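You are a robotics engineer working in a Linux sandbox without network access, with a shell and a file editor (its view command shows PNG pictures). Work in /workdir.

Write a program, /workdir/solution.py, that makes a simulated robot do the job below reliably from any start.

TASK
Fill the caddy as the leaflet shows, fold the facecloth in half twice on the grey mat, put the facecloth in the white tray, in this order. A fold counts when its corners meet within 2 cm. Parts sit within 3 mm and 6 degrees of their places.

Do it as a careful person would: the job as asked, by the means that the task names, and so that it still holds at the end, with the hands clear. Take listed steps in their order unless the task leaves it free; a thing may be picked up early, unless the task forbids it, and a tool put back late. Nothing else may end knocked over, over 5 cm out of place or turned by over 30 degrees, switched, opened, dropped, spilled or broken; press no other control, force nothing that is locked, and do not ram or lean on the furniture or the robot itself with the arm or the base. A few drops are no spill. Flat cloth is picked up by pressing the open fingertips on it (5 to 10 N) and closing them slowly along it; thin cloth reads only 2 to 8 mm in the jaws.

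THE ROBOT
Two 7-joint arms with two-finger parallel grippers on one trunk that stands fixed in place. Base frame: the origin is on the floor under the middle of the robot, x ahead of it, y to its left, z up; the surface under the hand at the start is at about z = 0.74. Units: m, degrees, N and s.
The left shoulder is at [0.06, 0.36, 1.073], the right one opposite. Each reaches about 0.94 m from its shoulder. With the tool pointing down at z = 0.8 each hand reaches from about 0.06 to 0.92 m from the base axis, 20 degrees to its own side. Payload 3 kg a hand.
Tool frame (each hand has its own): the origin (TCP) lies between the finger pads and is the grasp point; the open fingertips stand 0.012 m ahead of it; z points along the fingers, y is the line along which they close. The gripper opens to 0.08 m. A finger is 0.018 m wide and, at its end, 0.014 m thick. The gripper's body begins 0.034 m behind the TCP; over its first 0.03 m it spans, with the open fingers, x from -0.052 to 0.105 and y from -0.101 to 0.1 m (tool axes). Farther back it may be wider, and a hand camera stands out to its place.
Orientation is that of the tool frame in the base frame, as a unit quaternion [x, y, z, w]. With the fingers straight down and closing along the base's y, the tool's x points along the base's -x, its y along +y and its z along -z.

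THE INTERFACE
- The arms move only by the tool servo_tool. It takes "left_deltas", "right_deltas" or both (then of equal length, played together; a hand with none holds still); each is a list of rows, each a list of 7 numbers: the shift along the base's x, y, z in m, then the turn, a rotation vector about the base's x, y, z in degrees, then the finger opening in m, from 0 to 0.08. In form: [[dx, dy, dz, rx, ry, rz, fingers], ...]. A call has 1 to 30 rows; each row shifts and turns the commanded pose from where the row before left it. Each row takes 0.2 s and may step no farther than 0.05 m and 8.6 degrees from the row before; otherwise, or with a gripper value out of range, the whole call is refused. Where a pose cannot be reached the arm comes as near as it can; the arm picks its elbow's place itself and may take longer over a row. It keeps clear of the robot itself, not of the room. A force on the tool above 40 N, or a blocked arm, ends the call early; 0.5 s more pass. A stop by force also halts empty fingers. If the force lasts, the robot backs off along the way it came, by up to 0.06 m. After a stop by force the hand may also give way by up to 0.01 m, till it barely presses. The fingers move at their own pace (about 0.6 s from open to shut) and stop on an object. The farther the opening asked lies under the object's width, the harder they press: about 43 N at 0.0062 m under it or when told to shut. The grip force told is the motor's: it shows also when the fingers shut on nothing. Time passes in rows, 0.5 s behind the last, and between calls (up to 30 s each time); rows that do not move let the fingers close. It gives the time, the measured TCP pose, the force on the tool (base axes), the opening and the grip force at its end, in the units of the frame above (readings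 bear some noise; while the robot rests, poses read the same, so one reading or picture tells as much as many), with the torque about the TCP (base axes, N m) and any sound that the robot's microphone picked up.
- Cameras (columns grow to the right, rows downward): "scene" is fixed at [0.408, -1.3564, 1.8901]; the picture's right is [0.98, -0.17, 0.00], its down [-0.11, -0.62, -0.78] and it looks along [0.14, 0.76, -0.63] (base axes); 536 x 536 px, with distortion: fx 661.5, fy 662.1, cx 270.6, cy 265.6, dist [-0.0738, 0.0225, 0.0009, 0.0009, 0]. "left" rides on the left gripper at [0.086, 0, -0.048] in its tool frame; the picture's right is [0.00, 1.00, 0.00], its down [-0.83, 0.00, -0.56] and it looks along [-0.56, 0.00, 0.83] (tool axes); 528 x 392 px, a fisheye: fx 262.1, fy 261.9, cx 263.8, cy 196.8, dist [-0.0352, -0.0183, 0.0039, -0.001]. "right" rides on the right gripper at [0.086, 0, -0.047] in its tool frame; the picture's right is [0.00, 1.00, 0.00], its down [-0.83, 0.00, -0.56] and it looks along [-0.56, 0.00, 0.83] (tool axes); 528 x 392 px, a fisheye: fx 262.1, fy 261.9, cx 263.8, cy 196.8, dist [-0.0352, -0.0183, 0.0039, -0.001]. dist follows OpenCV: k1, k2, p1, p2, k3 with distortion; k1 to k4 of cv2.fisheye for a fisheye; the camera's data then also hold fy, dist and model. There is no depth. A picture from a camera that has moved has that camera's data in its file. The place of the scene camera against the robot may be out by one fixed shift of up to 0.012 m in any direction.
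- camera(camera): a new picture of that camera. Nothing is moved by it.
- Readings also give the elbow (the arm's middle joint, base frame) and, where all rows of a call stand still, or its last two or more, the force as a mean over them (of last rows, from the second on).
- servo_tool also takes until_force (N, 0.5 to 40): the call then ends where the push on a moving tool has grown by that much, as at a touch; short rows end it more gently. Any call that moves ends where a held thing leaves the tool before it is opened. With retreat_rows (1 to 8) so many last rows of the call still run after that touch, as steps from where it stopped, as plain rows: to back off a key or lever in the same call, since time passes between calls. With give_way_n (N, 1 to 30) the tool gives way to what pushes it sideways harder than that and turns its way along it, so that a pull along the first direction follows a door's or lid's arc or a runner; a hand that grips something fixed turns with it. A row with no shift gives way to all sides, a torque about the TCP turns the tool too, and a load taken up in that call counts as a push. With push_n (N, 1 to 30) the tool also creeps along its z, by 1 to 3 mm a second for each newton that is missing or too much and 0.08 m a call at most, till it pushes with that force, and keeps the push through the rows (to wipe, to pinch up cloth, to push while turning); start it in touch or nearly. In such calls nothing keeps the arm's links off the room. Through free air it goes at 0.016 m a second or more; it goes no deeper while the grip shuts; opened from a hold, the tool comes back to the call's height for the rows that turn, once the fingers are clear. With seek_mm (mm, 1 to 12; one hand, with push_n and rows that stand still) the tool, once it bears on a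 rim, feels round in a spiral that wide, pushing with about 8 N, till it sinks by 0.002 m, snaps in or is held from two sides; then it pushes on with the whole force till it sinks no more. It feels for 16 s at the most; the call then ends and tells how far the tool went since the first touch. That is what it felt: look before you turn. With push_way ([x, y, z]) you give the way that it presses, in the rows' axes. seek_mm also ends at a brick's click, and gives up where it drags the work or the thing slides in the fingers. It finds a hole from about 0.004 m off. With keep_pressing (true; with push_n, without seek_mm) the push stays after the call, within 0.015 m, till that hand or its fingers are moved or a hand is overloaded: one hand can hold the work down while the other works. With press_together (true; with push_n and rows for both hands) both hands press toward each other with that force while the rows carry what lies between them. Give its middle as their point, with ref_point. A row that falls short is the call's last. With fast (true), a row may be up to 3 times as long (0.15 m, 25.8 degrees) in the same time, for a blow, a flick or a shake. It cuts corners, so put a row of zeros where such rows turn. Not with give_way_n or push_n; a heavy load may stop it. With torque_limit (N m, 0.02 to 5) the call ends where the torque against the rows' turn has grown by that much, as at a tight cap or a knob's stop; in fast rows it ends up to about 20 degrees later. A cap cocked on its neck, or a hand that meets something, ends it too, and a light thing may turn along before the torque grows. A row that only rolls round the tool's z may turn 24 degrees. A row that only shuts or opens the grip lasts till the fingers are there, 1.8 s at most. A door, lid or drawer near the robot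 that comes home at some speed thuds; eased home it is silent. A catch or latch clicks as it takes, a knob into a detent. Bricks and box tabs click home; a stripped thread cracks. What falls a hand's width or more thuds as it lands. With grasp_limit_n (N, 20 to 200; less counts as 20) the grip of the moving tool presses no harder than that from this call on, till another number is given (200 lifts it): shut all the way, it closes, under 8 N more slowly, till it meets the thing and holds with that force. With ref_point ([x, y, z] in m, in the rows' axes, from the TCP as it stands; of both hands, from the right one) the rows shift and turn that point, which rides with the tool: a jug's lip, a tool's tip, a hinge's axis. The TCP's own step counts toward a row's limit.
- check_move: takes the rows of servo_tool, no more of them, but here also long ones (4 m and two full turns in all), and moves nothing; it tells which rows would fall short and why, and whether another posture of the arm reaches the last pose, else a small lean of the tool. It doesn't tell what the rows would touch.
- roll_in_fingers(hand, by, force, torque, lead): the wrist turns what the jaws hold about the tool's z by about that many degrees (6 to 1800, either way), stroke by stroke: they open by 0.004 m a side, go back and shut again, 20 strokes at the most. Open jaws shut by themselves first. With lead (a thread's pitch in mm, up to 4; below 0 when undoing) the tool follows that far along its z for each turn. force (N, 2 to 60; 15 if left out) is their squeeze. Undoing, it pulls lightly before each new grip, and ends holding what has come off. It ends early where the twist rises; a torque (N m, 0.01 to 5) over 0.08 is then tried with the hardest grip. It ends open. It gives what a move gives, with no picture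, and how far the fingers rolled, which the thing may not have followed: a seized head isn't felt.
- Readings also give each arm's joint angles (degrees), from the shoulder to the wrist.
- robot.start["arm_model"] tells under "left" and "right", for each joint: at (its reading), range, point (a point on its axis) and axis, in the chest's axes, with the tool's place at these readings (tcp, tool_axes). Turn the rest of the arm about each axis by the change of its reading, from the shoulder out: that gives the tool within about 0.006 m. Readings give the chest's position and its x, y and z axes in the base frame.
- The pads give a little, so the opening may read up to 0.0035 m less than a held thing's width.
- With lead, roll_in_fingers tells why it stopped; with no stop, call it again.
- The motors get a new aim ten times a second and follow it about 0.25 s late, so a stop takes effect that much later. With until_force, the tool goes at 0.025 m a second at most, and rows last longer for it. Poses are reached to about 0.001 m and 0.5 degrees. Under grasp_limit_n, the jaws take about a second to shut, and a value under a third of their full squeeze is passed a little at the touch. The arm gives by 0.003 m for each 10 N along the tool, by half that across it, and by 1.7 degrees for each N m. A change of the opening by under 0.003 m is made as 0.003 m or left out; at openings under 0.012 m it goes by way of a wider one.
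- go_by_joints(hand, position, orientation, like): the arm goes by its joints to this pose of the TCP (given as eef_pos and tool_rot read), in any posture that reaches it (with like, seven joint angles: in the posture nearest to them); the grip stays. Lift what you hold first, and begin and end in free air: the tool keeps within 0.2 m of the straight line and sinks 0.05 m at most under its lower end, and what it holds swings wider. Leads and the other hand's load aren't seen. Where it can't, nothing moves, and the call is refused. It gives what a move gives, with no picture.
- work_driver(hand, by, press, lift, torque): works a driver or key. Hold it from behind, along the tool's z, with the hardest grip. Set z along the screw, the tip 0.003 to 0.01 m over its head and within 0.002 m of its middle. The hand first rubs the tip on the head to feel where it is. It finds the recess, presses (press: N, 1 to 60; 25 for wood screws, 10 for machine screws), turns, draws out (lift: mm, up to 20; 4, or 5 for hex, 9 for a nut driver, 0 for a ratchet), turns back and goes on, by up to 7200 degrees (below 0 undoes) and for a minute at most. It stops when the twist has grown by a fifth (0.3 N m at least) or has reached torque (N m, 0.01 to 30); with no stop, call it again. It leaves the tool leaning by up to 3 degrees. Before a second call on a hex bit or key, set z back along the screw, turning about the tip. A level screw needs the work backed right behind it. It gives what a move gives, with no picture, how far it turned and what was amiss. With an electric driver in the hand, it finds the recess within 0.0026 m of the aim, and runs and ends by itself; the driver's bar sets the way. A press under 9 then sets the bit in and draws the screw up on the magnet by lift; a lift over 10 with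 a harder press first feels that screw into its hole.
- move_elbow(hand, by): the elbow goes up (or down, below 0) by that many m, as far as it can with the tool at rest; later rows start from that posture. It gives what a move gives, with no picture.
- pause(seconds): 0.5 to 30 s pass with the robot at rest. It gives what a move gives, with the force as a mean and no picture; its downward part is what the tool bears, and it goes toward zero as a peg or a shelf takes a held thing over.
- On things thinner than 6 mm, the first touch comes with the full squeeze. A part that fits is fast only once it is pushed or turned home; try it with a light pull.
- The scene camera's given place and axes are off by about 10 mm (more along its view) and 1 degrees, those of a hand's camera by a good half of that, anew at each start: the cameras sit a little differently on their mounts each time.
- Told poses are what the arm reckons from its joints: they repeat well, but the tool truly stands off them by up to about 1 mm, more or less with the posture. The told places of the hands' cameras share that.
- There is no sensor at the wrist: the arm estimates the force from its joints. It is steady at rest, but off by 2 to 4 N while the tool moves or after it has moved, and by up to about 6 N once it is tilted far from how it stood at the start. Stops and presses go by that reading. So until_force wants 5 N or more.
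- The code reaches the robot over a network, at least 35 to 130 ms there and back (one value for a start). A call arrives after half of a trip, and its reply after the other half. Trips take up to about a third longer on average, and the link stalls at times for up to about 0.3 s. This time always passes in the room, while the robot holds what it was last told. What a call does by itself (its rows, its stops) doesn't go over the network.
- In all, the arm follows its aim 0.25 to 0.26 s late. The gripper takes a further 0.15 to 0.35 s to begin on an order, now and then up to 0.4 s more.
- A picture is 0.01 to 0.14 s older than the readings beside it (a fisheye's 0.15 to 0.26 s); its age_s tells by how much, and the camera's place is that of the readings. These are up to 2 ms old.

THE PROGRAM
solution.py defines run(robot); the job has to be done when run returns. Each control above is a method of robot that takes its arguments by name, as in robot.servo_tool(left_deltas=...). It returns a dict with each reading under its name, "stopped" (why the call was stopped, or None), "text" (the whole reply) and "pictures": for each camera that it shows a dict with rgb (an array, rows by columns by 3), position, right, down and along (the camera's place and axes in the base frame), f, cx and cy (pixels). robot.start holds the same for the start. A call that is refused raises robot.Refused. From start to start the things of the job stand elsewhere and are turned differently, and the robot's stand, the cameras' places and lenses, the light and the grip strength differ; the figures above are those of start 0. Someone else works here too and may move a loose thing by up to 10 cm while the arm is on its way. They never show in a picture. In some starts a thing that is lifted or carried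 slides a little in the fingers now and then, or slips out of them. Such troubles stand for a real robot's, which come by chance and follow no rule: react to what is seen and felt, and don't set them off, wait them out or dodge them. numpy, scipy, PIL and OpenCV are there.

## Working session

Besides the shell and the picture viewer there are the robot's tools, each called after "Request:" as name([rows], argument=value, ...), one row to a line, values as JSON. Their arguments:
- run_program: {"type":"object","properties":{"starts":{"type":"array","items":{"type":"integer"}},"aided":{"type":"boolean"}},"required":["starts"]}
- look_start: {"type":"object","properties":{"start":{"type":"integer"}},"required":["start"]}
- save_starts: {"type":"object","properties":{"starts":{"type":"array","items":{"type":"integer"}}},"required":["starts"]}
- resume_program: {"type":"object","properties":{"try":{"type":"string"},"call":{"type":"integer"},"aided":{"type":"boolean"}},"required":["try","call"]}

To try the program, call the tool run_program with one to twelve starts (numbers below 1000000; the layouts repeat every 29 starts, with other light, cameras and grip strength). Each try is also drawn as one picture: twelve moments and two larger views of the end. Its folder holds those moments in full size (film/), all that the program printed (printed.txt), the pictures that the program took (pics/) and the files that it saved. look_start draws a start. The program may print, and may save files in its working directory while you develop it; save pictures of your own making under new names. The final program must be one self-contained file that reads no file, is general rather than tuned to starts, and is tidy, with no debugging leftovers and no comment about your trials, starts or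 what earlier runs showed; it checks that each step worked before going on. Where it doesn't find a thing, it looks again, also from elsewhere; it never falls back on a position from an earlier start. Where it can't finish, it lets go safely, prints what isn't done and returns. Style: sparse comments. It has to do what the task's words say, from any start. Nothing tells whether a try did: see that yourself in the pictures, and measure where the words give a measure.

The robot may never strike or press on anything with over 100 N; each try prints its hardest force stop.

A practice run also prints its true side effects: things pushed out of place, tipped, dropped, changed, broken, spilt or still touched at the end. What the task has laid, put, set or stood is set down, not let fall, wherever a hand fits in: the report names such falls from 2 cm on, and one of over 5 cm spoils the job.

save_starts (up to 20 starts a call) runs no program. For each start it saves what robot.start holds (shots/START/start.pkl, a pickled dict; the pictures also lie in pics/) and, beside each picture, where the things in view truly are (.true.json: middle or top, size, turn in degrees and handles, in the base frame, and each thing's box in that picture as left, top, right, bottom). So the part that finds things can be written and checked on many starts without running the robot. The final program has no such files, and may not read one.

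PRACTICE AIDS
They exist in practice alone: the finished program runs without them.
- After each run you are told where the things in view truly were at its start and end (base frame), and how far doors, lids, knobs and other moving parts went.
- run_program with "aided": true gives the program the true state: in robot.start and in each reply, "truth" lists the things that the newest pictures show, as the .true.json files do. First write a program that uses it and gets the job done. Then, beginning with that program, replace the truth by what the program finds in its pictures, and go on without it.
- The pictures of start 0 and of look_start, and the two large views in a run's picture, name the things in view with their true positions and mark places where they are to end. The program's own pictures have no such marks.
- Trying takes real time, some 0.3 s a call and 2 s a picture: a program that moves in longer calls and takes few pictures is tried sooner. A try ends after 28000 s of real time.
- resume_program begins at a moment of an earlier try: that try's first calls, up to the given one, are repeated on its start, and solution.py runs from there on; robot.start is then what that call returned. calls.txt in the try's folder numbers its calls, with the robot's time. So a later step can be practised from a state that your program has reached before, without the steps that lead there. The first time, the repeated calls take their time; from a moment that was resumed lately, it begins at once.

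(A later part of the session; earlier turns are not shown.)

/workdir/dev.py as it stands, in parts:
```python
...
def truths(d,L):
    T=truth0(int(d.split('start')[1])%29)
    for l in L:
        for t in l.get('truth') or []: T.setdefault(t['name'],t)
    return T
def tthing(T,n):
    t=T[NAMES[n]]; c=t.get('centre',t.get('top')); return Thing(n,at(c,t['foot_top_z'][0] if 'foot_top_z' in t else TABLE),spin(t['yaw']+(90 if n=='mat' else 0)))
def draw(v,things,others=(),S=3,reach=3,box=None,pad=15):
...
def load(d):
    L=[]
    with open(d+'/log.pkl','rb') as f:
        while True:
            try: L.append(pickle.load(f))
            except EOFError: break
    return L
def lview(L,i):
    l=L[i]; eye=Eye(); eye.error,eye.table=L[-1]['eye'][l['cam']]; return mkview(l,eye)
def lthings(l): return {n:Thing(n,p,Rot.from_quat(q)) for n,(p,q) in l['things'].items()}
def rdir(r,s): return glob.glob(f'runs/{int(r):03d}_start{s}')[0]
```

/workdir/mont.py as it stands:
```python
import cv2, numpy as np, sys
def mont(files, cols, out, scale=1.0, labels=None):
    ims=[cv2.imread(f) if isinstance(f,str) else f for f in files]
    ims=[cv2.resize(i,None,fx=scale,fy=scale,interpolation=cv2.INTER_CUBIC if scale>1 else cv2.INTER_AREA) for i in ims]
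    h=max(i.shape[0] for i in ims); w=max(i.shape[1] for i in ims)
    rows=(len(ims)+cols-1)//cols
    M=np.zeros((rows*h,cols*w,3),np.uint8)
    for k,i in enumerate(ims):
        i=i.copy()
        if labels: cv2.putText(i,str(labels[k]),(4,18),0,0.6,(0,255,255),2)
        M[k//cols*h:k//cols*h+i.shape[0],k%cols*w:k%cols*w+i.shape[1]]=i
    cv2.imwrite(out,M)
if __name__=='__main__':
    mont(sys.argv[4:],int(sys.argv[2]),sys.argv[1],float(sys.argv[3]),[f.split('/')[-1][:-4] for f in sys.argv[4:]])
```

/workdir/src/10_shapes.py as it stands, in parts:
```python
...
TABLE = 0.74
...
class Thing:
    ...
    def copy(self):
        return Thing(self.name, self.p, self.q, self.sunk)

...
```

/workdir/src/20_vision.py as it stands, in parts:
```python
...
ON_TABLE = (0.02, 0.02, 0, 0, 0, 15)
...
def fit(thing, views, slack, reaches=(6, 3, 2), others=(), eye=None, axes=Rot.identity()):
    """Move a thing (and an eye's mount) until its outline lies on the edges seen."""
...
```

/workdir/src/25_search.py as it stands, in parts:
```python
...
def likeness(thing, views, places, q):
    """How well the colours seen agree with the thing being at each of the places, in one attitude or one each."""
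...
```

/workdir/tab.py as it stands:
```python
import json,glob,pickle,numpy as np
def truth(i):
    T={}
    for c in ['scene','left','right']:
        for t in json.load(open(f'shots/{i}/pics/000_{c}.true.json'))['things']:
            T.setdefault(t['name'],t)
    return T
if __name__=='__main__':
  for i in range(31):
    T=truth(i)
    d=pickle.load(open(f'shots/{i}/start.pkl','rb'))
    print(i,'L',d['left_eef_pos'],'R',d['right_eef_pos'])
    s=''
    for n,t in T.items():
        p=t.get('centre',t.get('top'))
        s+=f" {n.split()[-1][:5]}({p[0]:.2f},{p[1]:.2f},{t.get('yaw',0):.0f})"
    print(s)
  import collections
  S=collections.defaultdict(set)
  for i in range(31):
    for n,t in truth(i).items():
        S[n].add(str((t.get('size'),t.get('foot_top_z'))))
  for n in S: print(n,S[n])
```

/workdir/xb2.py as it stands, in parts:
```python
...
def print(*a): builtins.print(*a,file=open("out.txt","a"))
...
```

```bash
cd /workdir; cat src/25_search.py src/30_arms.py
```

```text
def probes(thing):
    """Points on a thing's coloured faces and, with a negative weight, just beside it."""
    rows = []
    pieces = [piece for piece in thing.pieces if piece.surface in (*COLOURS, 'light', 'tufts')]
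    widths = [np.ptp(piece.rings[1, :, 0]) for piece in pieces]
    count = 16 if thing.radius > 0.1 else 8
    for k, piece in enumerate(pieces):
        low, high = (spaced(ring, count) for ring in piece.rings)
        outward = high * [1, 1, 0] / np.linalg.norm(high[:, :2], axis=1)[:, None]
        if high[0, 2] - low[0, 2] > 0.005:
            rows += [(piece.surface, p * [0.9, 0.9, 1], n, 1) for p, n in zip((low + high) / 2, outward)]
        if max(widths[k + 1:], default=0) < widths[k] / 2:
            inset = min(0.012, np.linalg.norm(high[:, :2], axis=1).min() / 4)
            rows += [(piece.surface, p - n * inset, UP, 1) for p, n in zip(high, outward)]
            if widths[k] > 0.55 * max(widths):
                rows += [(piece.surface, p + n * 0.012, UP, -0.6) for p, n in zip(high, outward)]
    return rows


def spaced(ring, count):
    ring = np.vstack([ring, ring[:1]])
    along = np.r_[0, np.cumsum(np.linalg.norm(np.diff(ring, axis=0), axis=1))]
    return np.stack([np.interp(np.arange(count) * along[-1] / count, along, c) for c in ring.T], -1)


def likeness(thing, views, places, q):
    """How well the colours seen agree with the thing being at each of the places, in one attitude or one each."""
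    sums = {}
    turn = q.as_matrix()
    for surface, point, normal, sign in probes(thing):
        points = places + turn @ point
        total = sums.setdefault(surface, np.full((2, len(places)), [[0.05], [0.5]]))
        for view in views:
            ray = view.p - points
            uv = view.project(points)
            weight = ((ray * (turn @ normal)).sum(1) / np.linalg.norm(ray, axis=1)).clip(0)
            weight *= sample(view.clear, uv, cv2.INTER_NEAREST)
            share = sample(view.share[surface], uv)
            if surface == 'grey':
                share += sample(view.share['cloth'], uv)
            total += [sign * weight * share, weight * (sign > 0)]
    return np.exp(np.mean([np.log((a / b).clip(0) + 0.1) for a, b in sums.values()], 0)) - 0.1


def grid(low, high, step, z=TABLE):
    x, y = np.meshgrid(np.arange(low[0], high[0], step), np.arange(low[1], high[1], step))
    return np.c_[x.ravel(), y.ravel(), np.full(x.size, z)]


def search(thing, views, places, step, yaws=None):
    """Stand the thing at the best of the places and yaws; gives its likeness there."""
    yaws = np.arange(0, thing.period or 1, 22.5) if yaws is None else np.array(yaws)
    for _ in range(2):
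        scores = np.array([likeness(thing, views, places, spin(yaw)) for yaw in yaws])
        k, i = np.unravel_index(scores.argmax(), scores.shape)
        thing.p, thing.q = places[i], spin(yaws[k])
        places = grid(thing.p - 1.5 * step, thing.p + 1.6 * step, step / 3, thing.p[2])
        yaws = yaws[k] + (np.arange(-20, 21, 5) if len(yaws) > 1 else np.zeros(1))
    return scores.max()


def standing(thing, views, places, step, others=(), yaws=None):
    """The best fit of a thing that stands upright at one of the places."""
    fits = [Thing(thing.name)]
    for _ in range(6):
        guess = Thing(thing.name)
        if not len(places) or search(guess, views, places, step, yaws) < 0.25:
            break
        for turn in (0, 22, 45, -22) if thing.name == 'block' else (0,):
            fits.append(Thing(thing.name, guess.p, spin(turn) * guess.q))
            fit(fits[-1], views, ON_TABLE, (8, 5, 3, 2), others)
        if max(result.support for result in fits) > 0.7:
            break
        places = places[np.linalg.norm(places - guess.p, axis=1) > 0.025]
    return max(fits, key=lambda result: result.support)


def fallen(thing, views, centre, reach, others=(), guesses=()):
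    """The best fit of a thing in any attitude near a point."""
    random, count = np.random.default_rng(0), 30000
    middles = at(centre, TABLE + 0.04) + random.uniform(-1, 1, (count, 3)) * [reach, reach, 0.032]
    turns = Rot.from_quat(random.normal(size=(count, 4)))
    for spread in (1, 0.6, 0.35, 0.2, 0.1, 0):
        places = middles - turns.apply(UP) * thing.height / 2
        scores = likeness(thing, views, places, turns) * (gap(middles, others) > 0)
        best = np.argsort(-scores)[:100]
        pick = np.repeat(best, 30)
        middles = middles[pick] + random.normal(size=(len(pick), 3)) * 0.012 * spread
        found = [Thing(thing.name, places[i], turns[i]) for i in best[::12] if scores[i] > 0.25]
        turns = Rot.from_rotvec(random.normal(size=(len(pick), 3)) * 0.45 * spread) * turns[pick]
    fits = [*found, *guesses]
    for guess in fits:
        for reaches in ((10, 6, 4), (5, 3, 3, 2)):
            fit(guess, views, FREE, reaches, others)
    return max([thing.copy(), *fits], key=lambda result: result.support)


def calibrate(eye, views, target, places, yaws, turns):
    """Find the target, and from its outline in several views the error of the camera's mount."""
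    guesses = []
    for along in (0, -0.014, 0.014):
        eye.set([0, 0, along, 0, 0, 0], views)
        guesses.append((search(target, views[:3], places, 0.014, yaws), eye.error, target.copy()))
    _, error, guess = max(guesses, key=lambda result: result[0])
    fits = []
    for turn in turns:
        eye.set(error, views)
        turned = Thing(target.name, guess.p, spin(turn) * guess.q)
        fits.append((fit(turned, views, ON_TABLE, (18, 12, 7, 4, 2, 2), eye=eye), eye.error, turned))
    _, error, best = max(fits, key=lambda result: result[0])
    target.take_pose(best)
    eye.set(error, views)


class Trouble(Exception):
    """A step that didn't work."""


def attitude(yaw=0.0, pitch=0.0):
    """Fingers down and closing along y, then leaning away from the camera's side and turned about the vertical."""
    return Rot.from_euler('ZY', [yaw, -pitch], degrees=True) * Rot.from_quat([0, 1, 0, 0])


def leaning(q, towards, degrees):
    """The attitude q with the wrist moved over towards a level direction."""
    return Rot.from_rotvec(np.radians(degrees) * np.array([-towards[1], towards[0], 0])) * q


def shoulder(hand):
    return np.array([0.06, 0.36 * SIDE[hand], 1.073])


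def spare_reach(hand, p, q):
    fingers = q.apply(UP)
    wrist = p - 0.207 * fingers - shoulder(hand)
    along = (wrist * fingers).sum(-1)
    across = np.sqrt(np.maximum((wrist ** 2).sum(-1) - along ** 2, 0))
    return 0.708 - np.hypot(along, across - 0.088)


def yaw_of(hand, q):
    """The turn of a hand about the vertical, within the range of its wrist."""
    middle = -40 * SIDE[hand]
    return wrap(bearing(q.apply([0, 1, 0])) - 90 - middle) + middle


def turning(hand, start, end, least=1):
    """The number of steps of a turn that stays within the wrist's range, and the attitudes on its way."""
    turn = yaw_of(hand, end) - yaw_of(hand, start)
    lean = (spin(-turn) * end * start.inv()).as_rotvec()
    angle = np.hypot(turn, np.degrees(np.linalg.norm(lean))) + 0.1 * abs(turn) * np.linalg.norm(lean)
    count = max(least, int(np.ceil(angle / 7.5 - 1e-6)))
    return count, [spin(turn * t) * Rot.from_rotvec(lean * t) * start for t in np.linspace(0, 1, count + 1)]


class Arms:
    """Moves both hands through absolute poses and takes their pictures."""

    def __init__(self, robot):
        self.robot = robot
        self.state = robot.start
        self.aim = {hand: self.pose(hand) for hand in HANDS}
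        self.asked = {hand: 0.08 for hand in HANDS}
        self.eyes = {hand: Eye() for hand in HANDS}

    def pose(self, hand):
        return np.array(self.state[hand + '_eef_pos']), Rot.from_quat(self.state[hand + '_tool_rot'])

    def opening(self, hand):
        return self.state[hand + '_opening']

    def look(self, hand):
        picture = self.robot.camera(camera=hand)['pictures'][hand]
        return View(picture, self.eyes[hand], self.pose(hand), self.opening(hand))

    def rows(self, paths, step, rest):
        rows = {hand: [] for hand in paths}
        for leg in zip(*paths.values()):
            starts, count = dict(self.aim), 1
            for hand, (p, q, opening) in zip(paths, leg):
                p0, q0 = starts[hand]
                self.aim[hand] = p, q = p0 if p is None else np.array(p, float), q0 if q is None else q
                count = max(count, int(np.ceil(np.linalg.norm(p - p0) / step - 1e-6)), turning(hand, q0, q)[0])
                if opening is not None:
                    self.asked[hand] = float(np.clip(opening, 0, 0.08))
            for hand in paths:
                (p0, q0), (p, q) = starts[hand], self.aim[hand]
                way = turning(hand, q0, q, count)[1]
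                rows[hand] += [[*((p - p0) / count), *(b * a.inv()).as_rotvec(degrees=True), self.asked[hand]]
                               for a, b in zip(way, way[1:])]
        return {hand: rows[hand] + [[0] * 6 + [self.asked[hand]]] * rest for hand in paths}

    def move(self, paths, step=0.04, rest=0, **options):
        """Follow waypoints (position, attitude, opening; None keeps it). Gives why it ended early, or None."""
        rows = self.rows(paths, step, rest)
        for i in range(0, len(rows[next(iter(paths))]), 30):
            self.state = self.robot.servo_tool(**{hand + '_deltas': rows[hand][i:i + 30] for hand in paths}, **options)
            if self.state['stopped']:
                break
        why = self.state['stopped']
        for hand in paths:
            p, q = self.pose(hand)
            off = np.linalg.norm(p - self.aim[hand][0])
            free = np.linalg.norm(self.state[hand + '_contact_force']) < 5
            if 'push_n' not in options and (off > 0.008 or (q * self.aim[hand][1].inv()).magnitude() > 0.07):
                why = why or 'the arm fell short'
            if why or 'push_n' in options or (free and off > 0.0015):
                self.aim[hand] = (p, q)
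        return why

    def go(self, hand, p=None, q=None, opening=None, **options):
        return self.move({hand: [(p, q, opening)]}, **options)

    def travel(self, paths, **options):
        why = self.move(paths, **options)
        if why:
            raise Trouble(why)

    def shift(self, hand, by, **options):
        return self.go(hand, self.aim[hand][0] + by, **options)
```

```bash
cd /workdir; python3 -c "
from dev import *
for s in (13,24,49,33,2,17):
    d=rdir(63,s); L=load(d); T=truths(d,L)
    e=L[-1]
    print(s, e['things'].get('tray'), T['tray'].get('centre',T['tray'].get('top')), T['tray']['yaw'])
"; grep -v ' pic ' runs/063_start17/out.txt | tail -32 | head -16; tail -12 runs/063_start17/calls.txt | cut -c1-200;  grep -v ' pic ' runs/063_start33/out.txt | tail -32 | head -18
```

```text
13 (array([ 0.71, -0.36,  0.74]), array([ 0.  ,  0.  , -0.08,  1.  ])) [0.712, -0.355, 0.744] -100.0
24 (array([ 0.7 , -0.4 ,  0.74]), array([0., 0., 0., 1.])) [0.709, -0.396, 0.744] -90.0
49 None [0.787, -0.31, 0.744] -93.0
33 None [0.892, -0.377, 0.744] -60.0
2 (array([ 0.72, -0.35,  0.74]), array([0.  , 0.  , 0.02, 1.  ])) [0.72, -0.344, 0.744] -88.0
17 (array([ 0.86, -0.31,  0.74]), array([ 0.  ,  0.  , -0.05,  1.  ])) [0.857, -0.311, 0.744] -95.0
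346.8 near 4 [[-1.0, -0.2], [-0.5, 0.5], [-0.7, -1.0], [-1.4, 0.2]]
351.2   call 170 press l [0.7714, 0.0974, 0.7561] F[-2.9, 0.0, 8.5] op0.055 g0.1 r [0.7734, -0.1646, 0.7559] F[-1.2, -3.0, 8.5] op0.0551 g0.1 
361.5   call 171 pinch l [0.7723, 0.0966, 0.7558] F[-0.8, -0.3, 8.8] op0.0062 g6.2 r [0.7736, -0.1642, 0.7559] F[0.0, -0.6, 8.2] op0.0066 g6.9 
362.7 holds [0.0062, 0.0066]
383.4 outline 1 [[578.4, 148.7], [581.9, -160.2], [723.3, -152.0], [718.4, 150.8]] [140.8 305.9] 1.204
383.4 ## 1 [[709, 154], [712, -148], [722, -151], [715, 149]] top 0.759 0.54
383.4 scoop right 15 0.006
386.2 near 1 [[0.0, 0.0], [0.0, 0.0], [0.0, 0.0], [2.2, -2.8]]
394.6 holds [0.0075]
409.9 outline 2 [[584.5, -17.0], [590.9, -176.9], [720.5, -172.4], [739.2, -17.0]] [142.1 157.7] -0.748
409.9 ## 2 [[718, -169], [717, -136], [728, -139], [720, -179]] top 0.777 0.29
412.3 near 2 [[0.0, 0.0], [0.0, 0.0], [-0.2, -0.6], [0.8, 0.5]]
416.5   call 197 press r [0.7017, -0.1149, 0.7626] F[-0.8, -1.2, 11.0] op0.0697 g0.1 
420.2   call 198 pinch r [0.7025, -0.1145, 0.7629] F[0.7, -0.3, 11.9] op0.0185 g24.1 
421.4 holds [0.0185]
426.5 TROUBLE the arm fell short
200 426.5 s servo_tool
201 433.2 s servo_tool
202 435.5 s servo_tool
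203 437.3 s servo_tool
204 439.5 s servo_tool
205 439.7 s camera
206 442.7 s servo_tool
207 442.8 s camera
208 447.4 s servo_tool
209 447.6 s camera
210 450.7 s servo_tool
211 450.8 s camera
331.4   call 170 press l [0.719, 0.0488, 0.7558] F[-3.6, 2.1, 8.2] op0.0551 g0.1 r [0.7395, -0.2122, 0.7558] F[-2.4, -3.0, 9.2] op0.0551 g0.6 
340.5   call 171 pinch l [0.7199, 0.0487, 0.7556] F[-3.3, 0.9, 9.4] op0.0068 g4.5 r [0.7395, -0.2121, 0.7556] F[-2.1, -0.9, 9.1] op0.0065 g6.3 
341.7 holds [0.0068, 0.0065]
362.9 outline 1 [[577.3, 100.8], [580.3, -209.2], [721.6, -200.4], [717.7, 102.4]] [140.9 306.5] 1.11
362.9 ## 1 [[713, 104], [709, -197], [722, -201], [716, 100]] top 0.76 0.55
362.9 scoop right 3 0.006
365.7 near 2 [[0.0, 0.0], [0.0, 0.0], [-2.6, -7.1], [1.7, -2.2]]
374.0 holds [0.0065]
384.8 outline 2 [[583.6, -62.2], [591.8, -217.6], [726.8, -214.3], [736.6, -63.3]] [144.  153.2] 0.057
384.8 ## 2 [[719, -210], [712, -189], [726, -192], [720, -223]] top 0.778 0.29
387.1 near 2 [[0.0, 0.0], [0.0, 0.0], [0.4, -0.4], [0.3, -0.6]]
391.2   call 197 press r [0.7027, -0.1558, 0.7632] F[-2.7, -2.1, 10.2] op0.0695 g0.0 
395.4   call 198 pinch r [0.7032, -0.154, 0.763] F[0.9, 0.0, 12.3] op0.0194 g26.4 
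396.7 holds [0.0194]
401.7 way [(0, 0), (0, 0)]
409.5 TROUBLE the arm fell short
436.7 Traceback (most recent call last):
  File "solution.py", line 1492, in run
```

```bash
cd /workdir; ls runs/063_start17 runs/063_start17/film | head -40; python3 -c "
from dev import *
d=rdir(63,17); L=load(d)
for l in L[41:45]: print(l['n'],l['tag'],{k:v for k,v in l['st'].items() if k.startswith('right') or k=='text'})
for s in (49,33):
    d=rdir(63,s); L=load(d); T=truths(d,L)
    print([ (l['tag'],l['cam']) for l in L[:6]])
    views=[lview(L,i) for i in range(5)]
    t=tthing(T,'tray'); t.p[2]=TABLE
    print('like',likeness(t,views,t.p[None],t.q),'fit',fit(t,views,ON_TABLE,(8,5,3,2)),t.p,t.yaw)
    print(lthings(L[6])['mat'].p)
"; grep -v ' pic ' runs/063_start49/out.txt | tail -26 | head -10
```

```text
runs/063_start17:
calls.txt
film
film.png
log.pkl
out.txt
pics
printed.txt
solution.py

runs/063_start17/film:
00_0s.png
01_27s.png
02_47s.png
03_76s.png
04_102s.png
05_124s.png
06_158s.png
07_194s.png
08_243s.png
09_303s.png
10_366s.png
11_451s.png
192 outline {'text': "time: 409.9\nleft_eef_pos: [0.5007, 0.4198, 1.001]\nleft_tool_rot: [-0.001, 1.0, 0.0, -0.001]\nleft_contact_force: [0.7, -0.8, 0.0]\nleft_mean force: [0.65, -0.95, -0.2]\nleft_ft_torque: [0.14, 0.11, -0.04]\nleft_opening: 0.0796\nleft_grip_force: 0.1\nleft_joint angles: [49.8, -21.9, -56.7, 142.6, -23.2, 52.3, 10.0]\nleft_elbow: [0.0641, 0.4621, 1.3831]\nright_eef_pos: [0.6427, -0.0793, 0.9305]\nright_tool_rot: [0.0, 1.0, 0.003, -0.001]\nright_contact_force: [2.0, 0.5, -0.5]\nright_mean force: [1.16, 0.23, -0.98]\nright_ft_torque: [-0.01, 0.21, 0.01]\nright_opening: 0.08\nright_grip_force: 0.0\nright_joint angles: [26.3, 25.8, -0.7, 104.3, 0.8, 49.9, 25.1]\nright_elbow: [0.2499, -0.2669, 1.322]\nright joints allow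 a turn about the tool's z of: [100.0, -260.0]\nchest position: [-0.0, 0.0001, 1.0729]\nchest axes: [[1.0, 0.0, 0.0], [0.0, 1.0, 0.0], [0.0, 0.0, 1.0]]", 'right_eef_pos': [0.6427, -0.0793, 0.9305], 'right_tool_rot': [0.0, 1.0, 0.003, -0.001], 'right_contact_force': [2.0, 0.5, -0.5], 'right_mean force': [1.16, 0.23, -0.98], 'right_ft_torque': [-0.01, 0.21, 0.01], 'right_opening': 0.08, 'right_grip_force': 0.0, 'right_joint angles': [26.3, 25.8, -0.7, 104.3, 0.8, 49.9, 25.1], 'right_elbow': [0.2499, -0.2669, 1.322], "right joints allow a turn about the tool's z of": [100.0, -260.0]}
194 look_again {'text': "time: 412.3\nleft_eef_pos: [0.5008, 0.4197, 1.001]\nleft_tool_rot: [-0.001, 1.0, 0.0, -0.001]\nleft_contact_force: [1.0, -0.3, 0.7]\nleft_mean force: [0.93, -0.34, 0.79]\nleft_ft_torque: [0.05, 0.11, -0.06]\nleft_opening: 0.0796\nleft_grip_force: 0.0\nleft_joint angles: [49.8, -21.9, -56.7, 142.6, -23.2, 52.3, 9.9]\nleft_elbow: [0.0641, 0.4621, 1.3831]\nright_eef_pos: [0.7011, -0.1151, 0.8503]\nright_tool_rot: [0.008, 1.0, 0.001, -0.003]\nright_contact_force: [0.1, 0.4, -1.2]\nright_mean force: [0.09, 0.21, -1.07]\nright_ft_torque: [-0.08, 0.05, 0.06]\nright_opening: 0.07\nright_grip_force: 0.1\nright_joint angles: [22.2, 39.6, -1.5, 94.3, 1.7, 46.4, 20.7]\nright_elbow: [0.3061, -0.2621, 1.2639]\nright joints allow a turn about the tool's z of: [120.0, -260.0]\nchest position: [-0.0, -0.0, 1.0729]\nchest axes: [[1.0, 0.0, 0.0], [0.0, 1.0, 0.0], [0.0, 0.0, 1.0]]", 'right_eef_pos': [0.7011, -0.1151, 0.8503], 'right_tool_rot': [0.008, 1.0, 0.001, -0.003], 'right_contact_force': [0.1, 0.4, -1.2], 'right_mean force': [0.09, 0.21, -1.07], 'right_ft_torque': [-0.08, 0.05, 0.06], 'right_opening': 0.07, 'right_grip_force': 0.1, 'right_joint angles': [22.2, 39.6, -1.5, 94.3, 1.7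, 46.4, 20.7], 'right_elbow': [0.3061, -0.2621, 1.2639], "right joints allow a turn about the tool's z of": [120.0, -260.0]}
205 outline {'text': "time: 439.5\nleft_eef_pos: [0.5008, 0.42, 1.0008]\nleft_tool_rot: [-0.001, 1.0, 0.0, -0.001]\nleft_contact_force: [-0.9, -1.7, 0.3]\nleft_mean force: [-0.92, -1.69, 0.31]\nleft_ft_torque: [0.19, -0.04, -0.22]\nleft_opening: 0.0796\nleft_grip_force: 0.0\nleft_joint angles: [49.8, -21.8, -56.7, 142.5, -23.1, 52.3, 9.9]\nleft_elbow: [0.0641, 0.4621, 1.3831]\nright_eef_pos: [0.6566, -0.0932, 0.9295]\nright_tool_rot: [0.003, 1.0, -0.001, -0.002]\nright_contact_force: [-0.2, 0.4, -0.8]\nright_mean force: [0.05, -0.1, -0.64]\nright_ft_torque: [-0.12, -0.08, 0.07]\nright_opening: 0.08\nright_grip_force: 0.0\nright_joint angles: [24.2, 27.1, -0.1, 102.3, 0.1, 51.0, 24.3]\nright_elbow: [0.2582, -0.2709, 1.3171]\nright joints allow a turn about the tool's z of: [120.0, -260.0]\nchest position: [-0.0, -0.0, 1.0729]\nchest axes: [[1.0, 0.0, 0.0], [0.0, 1.0, 0.0], [0.0, 0.0, 1.0]]", 'right_eef_pos': [0.6566, -0.0932, 0.9295], 'right_tool_rot': [0.003, 1.0, -0.001, -0.002], 'right_contact_force': [-0.2, 0.4, -0.8], 'right_mean force': [0.05, -0.1, -0.64], 'right_ft_torque': [-0.12, -0.08, 0.07], 'right_opening': 0.08, 'right_grip_force': 0.0, 'right_joint angles': [24.2, 27.1, -0.1, 102.3, 0.1, 51.0, 24.3], 'right_elbow': [0.2582, -0.2709, 1.3171], "right joints allow a turn about the tool's z of": [120.0, -260.0]}
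207 outline {'text': "time: 442.7\nleft_eef_pos: [0.5008, 0.4199, 1.0009]\nleft_tool_rot: [-0.001, 1.0, 0.0, -0.001]\nleft_contact_force: [-0.1, -1.6, 0.5]\nleft_mean force: [-0.12, -1.52, 0.51]\nleft_ft_torque: [0.17, 0.11, -0.06]\nleft_opening: 0.0796\nleft_grip_force: 0.0\nleft_joint angles: [49.8, -21.8, -56.7, 142.5, -23.1, 52.3, 9.9]\nleft_elbow: [0.0641, 0.4621, 1.3831]\nright_eef_pos: [0.6336, -0.15, 0.9994]\nright_tool_rot: [-0.5, 0.866, -0.002, -0.001]\nright_contact_force: [0.8, 1.4, 0.0]\nright_mean force: [1.02, 0.77, -0.51]\nright_ft_torque: [-0.12, 0.16, 0.02]\nright_opening: 0.08\nright_grip_force: 0.0\nright_joint angles: [13.2, 14.9, 7.4, 110.0, -2.7, 55.3, -38.0]\nright_elbow: [0.2129, -0.313, 1.3569]\nright joints allow a turn about the tool's z of: [160.0, -200.0]\nchest position: [-0.0, -0.0, 1.0729]\nchest axes: [[1.0, 0.0, 0.0], [0.0, 1.0, 0.0], [0.0, 0.0, 1.0]]", 'right_eef_pos': [0.6336, -0.15, 0.9994], 'right_tool_rot': [-0.5, 0.866, -0.002, -0.001], 'right_contact_force': [0.8, 1.4, 0.0], 'right_mean force': [1.02, 0.77, -0.51], 'right_ft_torque': [-0.12, 0.16, 0.02], 'right_opening': 0.08, 'right_grip_force': 0.0, 'right_joint angles': [13.2, 14.9, 7.4, 110.0, -2.7, 55.3, -38.0], 'right_elbow': [0.2129, -0.313, 1.3569], "right joints allow a turn about the tool's z of": [160.0, -200.0]}
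[('survey_right', 'right'), ('survey_right', 'right'), ('survey_right', 'right'), ('survey_right', 'right'), ('survey_right', 'right'), ('survey_left', 'left')]
like [0.9] fit 0.5253623188405797 [ 0.78 -0.31  0.74] -92.81112687785807
[0.75 0.04 0.74]
[('survey_right', 'right'), ('survey_right', 'right'), ('survey_right', 'right'), ('survey_right', 'right'), ('survey_right', 'right'), ('survey_left', 'left')]
like [0.86] fit 0.4351648351648352 [ 0.89 -0.38  0.74] -60.014488333946225
[ 0.74 -0.06  0.74]
584.2 scoop left 9 0.006
591.0 near 1 [[0.0, 0.0], [0.0, 0.0], [0.0, 0.0], [2.6, -1.7]]
599.2 holds [0.0071]
615.6 outline 2 [[588.8, 36.9], [594.0, -118.2], [727.6, -116.7], [738.1, 34.5]] [141.4 153.2] -0.61
615.6 ## 2 [[722, -114], [715, -90], [726, -94], [721, -123]] top 0.775 0.29
617.9 near 2 [[0.0, 0.0], [0.0, 0.0], [0.6, -0.4], [0.7, -1.3]]
621.9   call 331 press r [0.7045, -0.0584, 0.7635] F[-2.6, -1.0, 11.0] op0.0694 g0.1 
626.4   call 332 pinch r [0.706, -0.0575, 0.7637] F[-0.7, 1.9, 12.0] op0.0183 g32.3 
627.6 holds [0.0183]
632.6 TROUBLE the arm fell short
```

```bash
cd /workdir; cat src/10_shapes.py src/20_vision.py; cat mont.py
```

```text
"""Fill the manicure caddy, fold the facecloth twice on the mat and lay it in the tray."""
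from typing import NamedTuple

import cv2
import numpy as np
from scipy.optimize import least_squares
from scipy.spatial.transform import Rotation as Rot

TABLE = 0.74
HANDS = ('left', 'right')
SIDE = {'left': 1, 'right': -1}
UP = np.array([0.0, 0.0, 1.0])

# Mean and spread of log(R/G), log(B/G) and log brightness, relative to the table top.
COLOURS = {
    'pink': ((0.0, 0.0, -0.15), (0.04, 0.04, 0.45)),
    'white': ((-0.13, -0.03, 0.0), (0.04, 0.045, 0.45)),
    'grey': ((-0.19, 0.045, -0.6), (0.045, 0.04, 0.35)),
    'cloth': ((0.02, 0.33, -0.7), (0.05, 0.08, 0.45)),
    'violet': ((0.12, 0.56, -0.6), (0.07, 0.09, 0.6)),
    'blue': ((-0.48, 0.31, -0.55), (0.14, 0.08, 0.45)),
    'teal': ((-0.58, -0.05, -0.8), (0.16, 0.07, 0.6)),
    'wood': ((0.06, -0.39, -0.55), (0.05, 0.08, 0.5)),
    'yellow': ((0.04, -0.8, -0.6), (0.06, 0.2, 0.45)),
    'red': ((0.5, -0.39, -0.95), (0.08, 0.1, 0.45)),
    'amber': ((0.29, -0.28, -1.25), (0.08, 0.16, 0.35)),
    'black': ((-0.1, -0.03, -1.8), (0.12, 0.1, 0.4)),
}

# Pockets in the caddy's frame: u, v, size, depth (mm).
POCKETS = {
    'bottle': (-85, 32, 30.7, 12), 'jar': (-22, 30, 50.8, 12), 'block': (40, 32, (25.8, 25.8), 16),
    'tub': (88, 32, 36.7, 12), 'bowl': (-75, -34, 46.4, 9), 'dropper': (-10, -36, 25.7, 12),
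    'brush': (62, -34, (70.9, 25), 6),
}

# Convex pieces from the foot up: surface, z0, z1, size and, if it tapers, size at z1 (mm; a pair is a box).
SHAPES = {
    'bottle': [('blue', 1.1, 18.5, 29.9), ('white', 18.5, 45.3, 29.9), ('blue', 45.3, 55.4, 29.9),
               ('blue', 55.4, 62.6, 29.9, 19.2), ('white', 62.6, 83.6, 19.2), ('white', 83.6, 85.5, 19.2, 16)],
    'jar': [('glass', 0.2, 49.7, 49.7), ('cotton', 3, 31.7, 41.1), ('light', 31.7, 31.7, 41.1)],
    'block': [('violet', 0.8, 84.1, (25, 25)), ('top', 84.1, 84.1, (25, 25))],
    'tub': [('yellow', 0.7, 15.4, 36), ('white', 15.4, 37.4, 36.6), ('yellow', 37.4, 39.8, 36),
            ('white', 39.8, 50.6, 37.2), ('top', 50.6, 50.6, 37.2)],
    'bowl': [('glaze', 2.9, 14.3, 44.8), ('glaze', 14.3, 33.5, 44.8, 56), ('teal', 33.5, 33.5, 56),
             ('top', 35.5, 35.5, 52.3)],
    'dropper': [('amber', 2.3, 15.1, 25.3), ('label', 15.1, 35.1, 25.3), ('amber', 35.1, 43.8, 25.5, 15.5),
                ('black', 43.8, 53.6, 15.5), ('black', 53.6, 68.3, 9.4)],
    'brush': [('red', 0.5, 12.3, (69.7, 23.4)), ('tufts', 12.3, 24, (64, 19))],
    'lid': [('wood', 0, 6.9, 43), ('wood', 6.9, 12.7, 51.8), ('top', 12.7, 12.7, 51.8), ('wood', 12.7, 25.7, 13.9),
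            ('top', 25.7, 25.7, 13.9)],
    'caddy': [('wood', 1.8, 23.1, (235.2, 134.7))]
    + [('dark', 23.1, 23.1, size, size, (u, v)) for u, v, size, _ in POCKETS.values()],
    'mat': [('grey', 0, 0, (339.4, 359.1, 15))],
    'tray': [('white', 0, 30, (184, 184, 15), (199, 199, 15))],
}


def unit(v):
    return np.asarray(v, float) / np.linalg.norm(v)


def at(p, z):
    return np.array([p[0], p[1], z])


def spin(degrees):
    return Rot.from_euler('z', degrees, degrees=True)


def heading(degrees):
    return np.array([np.cos(np.radians(degrees)), np.sin(np.radians(degrees))])


def bearing(v):
    return np.degrees(np.arctan2(v[1], v[0]))


def wrap(angle, period=360):
    return (angle + period / 2) % period - period / 2


def section(size):
    """Outline of a circle, a box or a box with rounded corners, in mm."""
    if np.isscalar(size):
        return heading(np.arange(0, 360, 7.5)).T * size / 2
    radius = size[2] if len(size) > 2 else 0
    half = np.array(size[:2]) / 2 - radius
    arcs = [half * sign + radius * heading(90 * k + np.linspace(0, 90, 5 if radius else 1)).T
            for k, sign in enumerate([(1, 1), (-1, 1), (-1, -1), (1, -1)])]
    return np.vstack(arcs)


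class Piece:
    def __init__(self, surface, z0, z1, size0, size1=None, middle=(0, 0)):
        self.surface = surface
        self.rings = np.array([np.c_[section(s) + middle, np.full(len(section(s)), z)]
                               for s, z in ((size0, z0), (size1 or size0, z1))]) / 1000


class Thing:
    """A rigid thing: its pieces, the middle of its foot, its attitude and how deep it is sunk in a pocket."""

    def __init__(self, name, p=(0, 0, TABLE), q=None, sunk=0.0):
        self.name, self.sunk = name, sunk
        self.pieces = [Piece(*row) for row in SHAPES[name]]
        self.p = np.array(p, float)
        self.q = Rot.identity() if q is None else q
        self.corners = np.vstack([piece.rings.reshape(-1, 3) for piece in self.pieces])
        self.height = self.corners[:, 2].max()
        self.radius = np.hypot(*self.corners[:, :2].T).max()
        size = SHAPES[name][0][3]
        self.period = 0 if np.isscalar(size) else 90 if size[0] == size[1] else 180
        self.support = 0.0

    def world(self, points):
        return points @ self.q.as_matrix().T + self.p

    def copy(self):
        return Thing(self.name, self.p, self.q, self.sunk)

    def exposed(self, piece):
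        """The corners of a piece above the pocket's rim, with more points along long edges, which a lens bends."""
        rings = np.maximum(piece.rings, [-1, -1, self.sunk])
        following = np.roll(rings, -1, axis=1)
        count = int(np.linalg.norm(following - rings, axis=2).max() / 0.015) + 1
        return np.vstack([(rings + (following - rings) * k / count).reshape(-1, 3) for k in range(count)])

    def points(self):
        return self.world(self.corners)

    def place(self, middle, q):
        self.p, self.q = middle - q.apply(UP) * self.height / 2, q

    def take_pose(self, other):
        self.p, self.q, self.sunk, self.support = other.p, other.q, other.sunk, other.support

    @property
    def middle(self):
        return self.p + self.q.apply(UP) * self.height / 2

    @property
    def yaw(self):
        return bearing(self.q.apply([1, 0, 0]))

    @property
    def tilt(self):
        return np.degrees(np.arccos(np.clip(self.q.apply(UP)[2], -1, 1)))


# How far a fit may move a thing: shifts (m) along and turns (degrees) about three axes.
ON_TABLE = (0.02, 0.02, 0, 0, 0, 15)
FREE = (0.01, 0.01, 0.01, 15, 15, 15)


def log_colour(rgb):
    logs = np.log(rgb + 4)
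    return np.stack([logs[..., 0] - logs[..., 1], logs[..., 2] - logs[..., 1], logs.mean(-1)], -1)


def sample(image, uv, how=cv2.INTER_LINEAR):
    flat = uv.reshape(-1, 2).astype(np.float32)
    count = len(flat)
    maps = np.resize(flat, (-(-max(count, 1) // 1024), 1024, 2))
    out = cv2.remap(image, maps, None, how)
    return out.reshape(-1, *image.shape[2:])[:count].reshape(uv.shape[:-1] + image.shape[2:])


def box_corners(x, y, z):
    return np.array([[a, b, c] for a in x for b in y for c in z], float)


def finger_corners(opening, side):
    half = opening / 2
    tip = box_corners((-0.012, 0.012), (half - 0.001, half + 0.016), (-0.01, 0.013))
    root = box_corners((-0.013, 0.013), (half + 0.004, half + 0.028), (-0.034, -0.008))
    return np.vstack([tip, root]) * [1, side, 1]


class Eye:
    """A hand camera: the error of its mount and the colour in which it sees the table."""

    def __init__(self):
        self.error = np.zeros(6)
        self.table = None

    def set(self, error, views):
        self.error = np.array(error, float)
        for view in views:
            view.aim()


class View:
    """One fisheye picture."""

    def __init__(self, picture, eye, tool, opening):
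        self.picture, self.eye, self.tool, self.opening = picture, eye, tool, opening
        self.rgb = picture['rgb'].astype(np.float32)
        left, _, right = np.linalg.svd(np.array([picture[k] for k in ('right', 'down', 'along')]).T)
        self.told_axes = left @ right
        self.aim()
        if eye.table is None:
            eye.table = self.table_colour()
        colour = log_colour(cv2.GaussianBlur(self.rgb, (0, 0), 0.7)) - eye.table
        odds = {name: np.exp(-0.5 * (((colour - mean) / spread) ** 2).sum(-1).clip(0, 60)).astype(np.float32)
                for name, (mean, spread) in COLOURS.items()}
        total = sum(odds.values()) + 1e-6
        self.share = {name: value / total for name, value in odds.items()}
        self.share.update(dict.fromkeys(('light', 'tufts', 'dark'), self.share['white']))
        self.share['grey'] += self.share['white']

    def aim(self):
        self.axes = self.told_axes @ Rot.from_rotvec(self.eye.error[3:]).as_matrix()
        self.p = np.array(self.picture['position']) + self.told_axes @ self.eye.error[:3]
        self.known_clear = None

    def project(self, points):
        q = (points - self.p) @ self.axes
        k = self.picture['dist']
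        r = np.hypot(q[..., 0], q[..., 1]) + 1e-12
        t = np.minimum(np.arctan2(r, q[..., 2]), 1.6)
        t2 = t * t
        scale = t * (1 + t2 * (k[0] + t2 * (k[1] + t2 * (k[2] + t2 * k[3])))) / r
        return np.stack([self.picture['f'] * scale * q[..., 0] + self.picture['cx'],
                         self.picture['fy'] * scale * q[..., 1] + self.picture['cy']], -1)

    def table_colour(self):
        x, y = np.meshgrid(np.arange(0.56, 0.88, 0.004), np.arange(-0.3, 0.3, 0.004) + self.p[1])
        rgb = sample(cv2.GaussianBlur(self.rgb, (0, 0), 1.5), self.project(np.stack([x, y, 0 * x + TABLE], -1)))
        colour = log_colour(rgb.reshape(-1, 3))
        reddish = (colour[:, 0] > 0.07) & (abs(colour[:, 1]) < 0.16) & (colour[:, 2] > 4.3)
        return np.median(colour[reddish] if reddish.any() else colour, 0)

    def fill(self, canvas, points, value):
        hull = cv2.convexHull(self.project(points).astype(np.float32))
        cv2.fillConvexPoly(canvas, np.round(hull * 16).astype(np.int32), value, shift=4)

    @property
    def clear(self):
        if self.known_clear is None:
            self.known_clear = self.clear_part()
        return self.known_clear

    def clear_part(self):
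        """Pixels within the lens that the gripper doesn't hide."""
        rows, columns = np.indices(self.rgb.shape[:2])
        inside = np.hypot(columns - self.picture['cx'], rows - self.picture['cy']) < 0.95 * self.picture['f']
        clear = (inside & (rows > 2) & (rows < 0.88 * len(rows))).astype(np.uint8)
        for side in (1, -1):
            self.fill(clear, self.tool[0] + self.tool[1].apply(finger_corners(self.opening, side)), 0)
        return clear

    def paint(self, things):
        """Number of the piece seen at each pixel, and the list of pieces with their things."""
        canvas = np.zeros(self.clear.shape, np.uint8)
        pieces = [(None, None)]
        for thing in sorted(things, key=lambda t: (t.radius < 0.1, -np.linalg.norm((t.p - self.p)[:2]))):
            for piece in thing.pieces:
                self.fill(canvas, thing.world(thing.exposed(piece)), len(pieces))
                pieces.append((thing, piece))
        return canvas, pieces

    def shows(self, thing, others):
        """Whether most of a thing would be in sight."""
        canvas, pieces = self.paint([thing, *others])
        seen = np.array([owner is thing for owner, _ in pieces])[canvas] & (self.clear > 0)
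        return seen.sum() > max(0.8 * (self.paint([thing])[0] > 0).sum(), 300)

    def contour(self, thing, piece):
        """Points along the outline of a piece: in its own frame, in the picture, and their outward normals."""
        points = thing.exposed(piece)
        uv = self.project(thing.world(points))
        corners = points[cv2.convexHull(uv.astype(np.float32), returnPoints=False)[:, 0]]
        corners = np.vstack([corners, corners[:1]])
        outline = self.project(thing.world(corners))
        along = np.r_[0, np.cumsum(np.linalg.norm(np.diff(outline, axis=0), axis=1))]
        steps = np.arange(1, along[-1] - 1, max(3, along[-1] / 150))
        before, local, after = (np.stack([np.interp(steps + d, along, c) for c in corners.T], -1) for d in (-1, 0, 1))
        a, b, c = (self.project(thing.world(points)) for points in (before, local, after))
        length = np.linalg.norm(c - a, axis=1)
        normal = (c - a)[:, ::-1] * [1, -1] / (length[:, None] + 1e-9)
        smooth = length > 0.95 * (np.linalg.norm(b - a, axis=1) + np.linalg.norm(c - b, axis=1))
        return local[smooth], b[smooth], normal[smooth]

    def edges(self, thing, scene, reach):
        """Edges found near the outline of a thing: its points, where they are seen, normals, number sought."""
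        canvas, pieces = scene
        surfaces = np.array([piece.surface if piece else '' for _, piece in pieces])
        found, sought = [], 0
        for number, (owner, piece) in enumerate(pieces):
            if owner is not thing or piece.surface in ('tufts', 'cotton') or (
                    reach > 3 and piece.surface not in self.share):
                continue
            local, uv, normal = self.contour(thing, piece)
            inner, outer = (sample(canvas, uv + d * normal, cv2.INTER_NEAREST) for d in (-1.5, 2))
            keep = (inner == number) & (outer != number)
            keep &= (surfaces[outer] != piece.surface) | ((reach <= 3) & (outer < number - 1))
            for d in (-3, 3):
                keep &= sample(self.clear, uv + d * normal, cv2.INTER_NEAREST) > 0
            if keep.any():
                local, uv, normal = local[keep], uv[keep], normal[keep]
                offset, good = self.step_along(uv, normal, piece.surface, reach)
                found.append(np.c_[local, uv + normal * offset[:, None], normal][good])
                sought += len(uv)
        found = np.vstack(found) if found else np.zeros((0, 7))
        return found[:, :3], found[:, 3:5], found[:, 5:7], sought

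    def step_along(self, uv, normal, surface, reach):
        """Distance along each normal to an edge, and whether it is a clear one. From afar, colours tell which."""
        s = np.arange(-reach - 4, reach + 4.1, 0.5)
        lines = uv[:, None] + normal[:, None] * s[:, None]
        across = normal[:, None, ::-1] * [1, -1]
        rgb = sum(sample(self.rgb, lines + d * across, cv2.INTER_CUBIC) for d in (-1, 0, 1)) / 3
        slope = np.linalg.norm(rgb[:, 5:-9] - rgb[:, 9:-5], axis=-1) / np.sqrt(rgb[:, 7:-7].mean(-1).clip(0) + 20)
        merit = slope[:, 1:-1] * (slope[:, 1:-1] >= slope[:, :-2]) * (slope[:, 1:-1] >= slope[:, 2:])
        if reach > 3 and surface == 'dark':
            level = np.log(rgb.mean(-1).clip(1))
            merit *= (level[:, 11:-5] - level[:, 5:-11] > 0.08) * sample(self.share['wood'], lines[:, 13:-3])
        elif reach > 3:
            level = sample(self.share[surface], lines)
            merit *= level[:, 3:-13] - level[:, 13:-3] > 0.4
        rows = np.arange(len(uv))
        best = (merit * (1 - 0.5 * (s[8:-8] / reach) ** 2)).argmax(1)
        a, b, c = (slope[rows, best + d] for d in (0, 1, 2))
        return s[best + 8] + 0.25 * (a - c) / np.minimum(a - 2 * b + c, -1e-6), merit[rows, best] > 0.6


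def support(thing, views, others=()):
    """The share of a thing's visible outline that lies on edges."""
    hits = sought = 0
    for view in views:
        pixels = np.clip(0.18 / np.linalg.norm(thing.middle - view.p), 1, 2)
        local, uv, normal, count = view.edges(thing, view.paint([thing, *others]), 2 if pixels < 1.3 else 3)
        hits += (abs(((view.project(thing.world(local)) - uv) * normal).sum(1)) < pixels).sum()
        sought += count
    return hits / max(sought, 25)


def fit(thing, views, slack, reaches=(6, 3, 2), others=(), eye=None, axes=Rot.identity()):
    """Move a thing (and an eye's mount) until its outline lies on the edges seen."""
    scale = np.r_[slack[:3], np.radians(slack[3:]), np.repeat([0.01, 0.015], 3) * (eye is not None)]
    free = np.flatnonzero(scale)
    middle, q, mount = thing.middle, thing.q, eye.error if eye else None

    def apply(x):
        change = np.zeros(12)
        change[free] = x * scale[free]
        thing.place(middle + axes.apply(change[:3]), Rot.from_rotvec(axes.apply(change[3:6])) * q)
        if eye:
            eye.set(mount + change[6:], views)

    def residuals(x):
        apply(x)
        return np.concatenate([((view.project(thing.world(local)) - uv) * normal).sum(1)
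                               for view, (local, uv, normal, _) in zip(views, matches)] + [x])

    def slopes(x):
        here = residuals(x)
        return np.stack([(residuals(x + d) - here) / 1e-4 for d in np.eye(len(x)) * 1e-4], 1)

    x = np.zeros(len(free))
    for reach in reaches:
        matches = [view.edges(thing, view.paint([thing, *others]), reach) for view in views]
        x = least_squares(residuals, x, slopes, loss='cauchy', f_scale=reach / 4, xtol=1e-3, ftol=1e-4, max_nfev=15).x
        apply(x)
    thing.support = support(thing, views, others)
    return thing.support
import cv2, numpy as np, sys
def mont(files, cols, out, scale=1.0, labels=None):
    ims=[cv2.imread(f) if isinstance(f,str) else f for f in files]
    ims=[cv2.resize(i,None,fx=scale,fy=scale,interpolation=cv2.INTER_CUBIC if scale>1 else cv2.INTER_AREA) for i in ims]
    h=max(i.shape[0] for i in ims); w=max(i.shape[1] for i in ims)
    rows=(len(ims)+cols-1)//cols
    M=np.zeros((rows*h,cols*w,3),np.uint8)
    for k,i in enumerate(ims):
        i=i.copy()
        if labels: cv2.putText(i,str(labels[k]),(4,18),0,0.6,(0,255,255),2)
        M[k//cols*h:k//cols*h+i.shape[0],k%cols*w:k%cols*w+i.shape[1]]=i
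    cv2.imwrite(out,M)
if __name__=='__main__':
    mont(sys.argv[4:],int(sys.argv[2]),sys.argv[1],float(sys.argv[3]),[f.split('/')[-1][:-4] for f in sys.argv[4:]])
```

```bash
cd /workdir; cat > t30.py <<'E'
from dev import *
ims=[]
for s in (49,33):
    d=rdir(63,s); L=load(d); T=truths(d,L)
    views=[lview(L,i) for i in range(5)]
    t=tthing(T,'tray'); t.p[2]=TABLE
    fit(t,views,ON_TABLE,(8,5,3,2))
    for i in (0,1,4):
        u=t.copy(); print(s,i,fit(u,[views[i]],ON_TABLE,(3,2)))
        ims.append(draw(views[i],[t],S=2))
H=max(i.shape[0] for i in ims); W=max(i.shape[1] for i in ims)
o=np.zeros((2*H,3*W,3),np.uint8)
for k,i in enumerate(ims): o[k//3*H:k//3*H+i.shape[0],k%3*W:k%3*W+i.shape[1]]=i
cv2.imwrite('v/m.png',o); print(o.shape)
E
python3 t30.py
```

```text
49 0 0.6737588652482269
49 1 0.68
49 4 0.65
33 0 0.5280898876404494
33 1 0.7449664429530202
33 4 0.7538461538461538
(920, 1458, 3)
```

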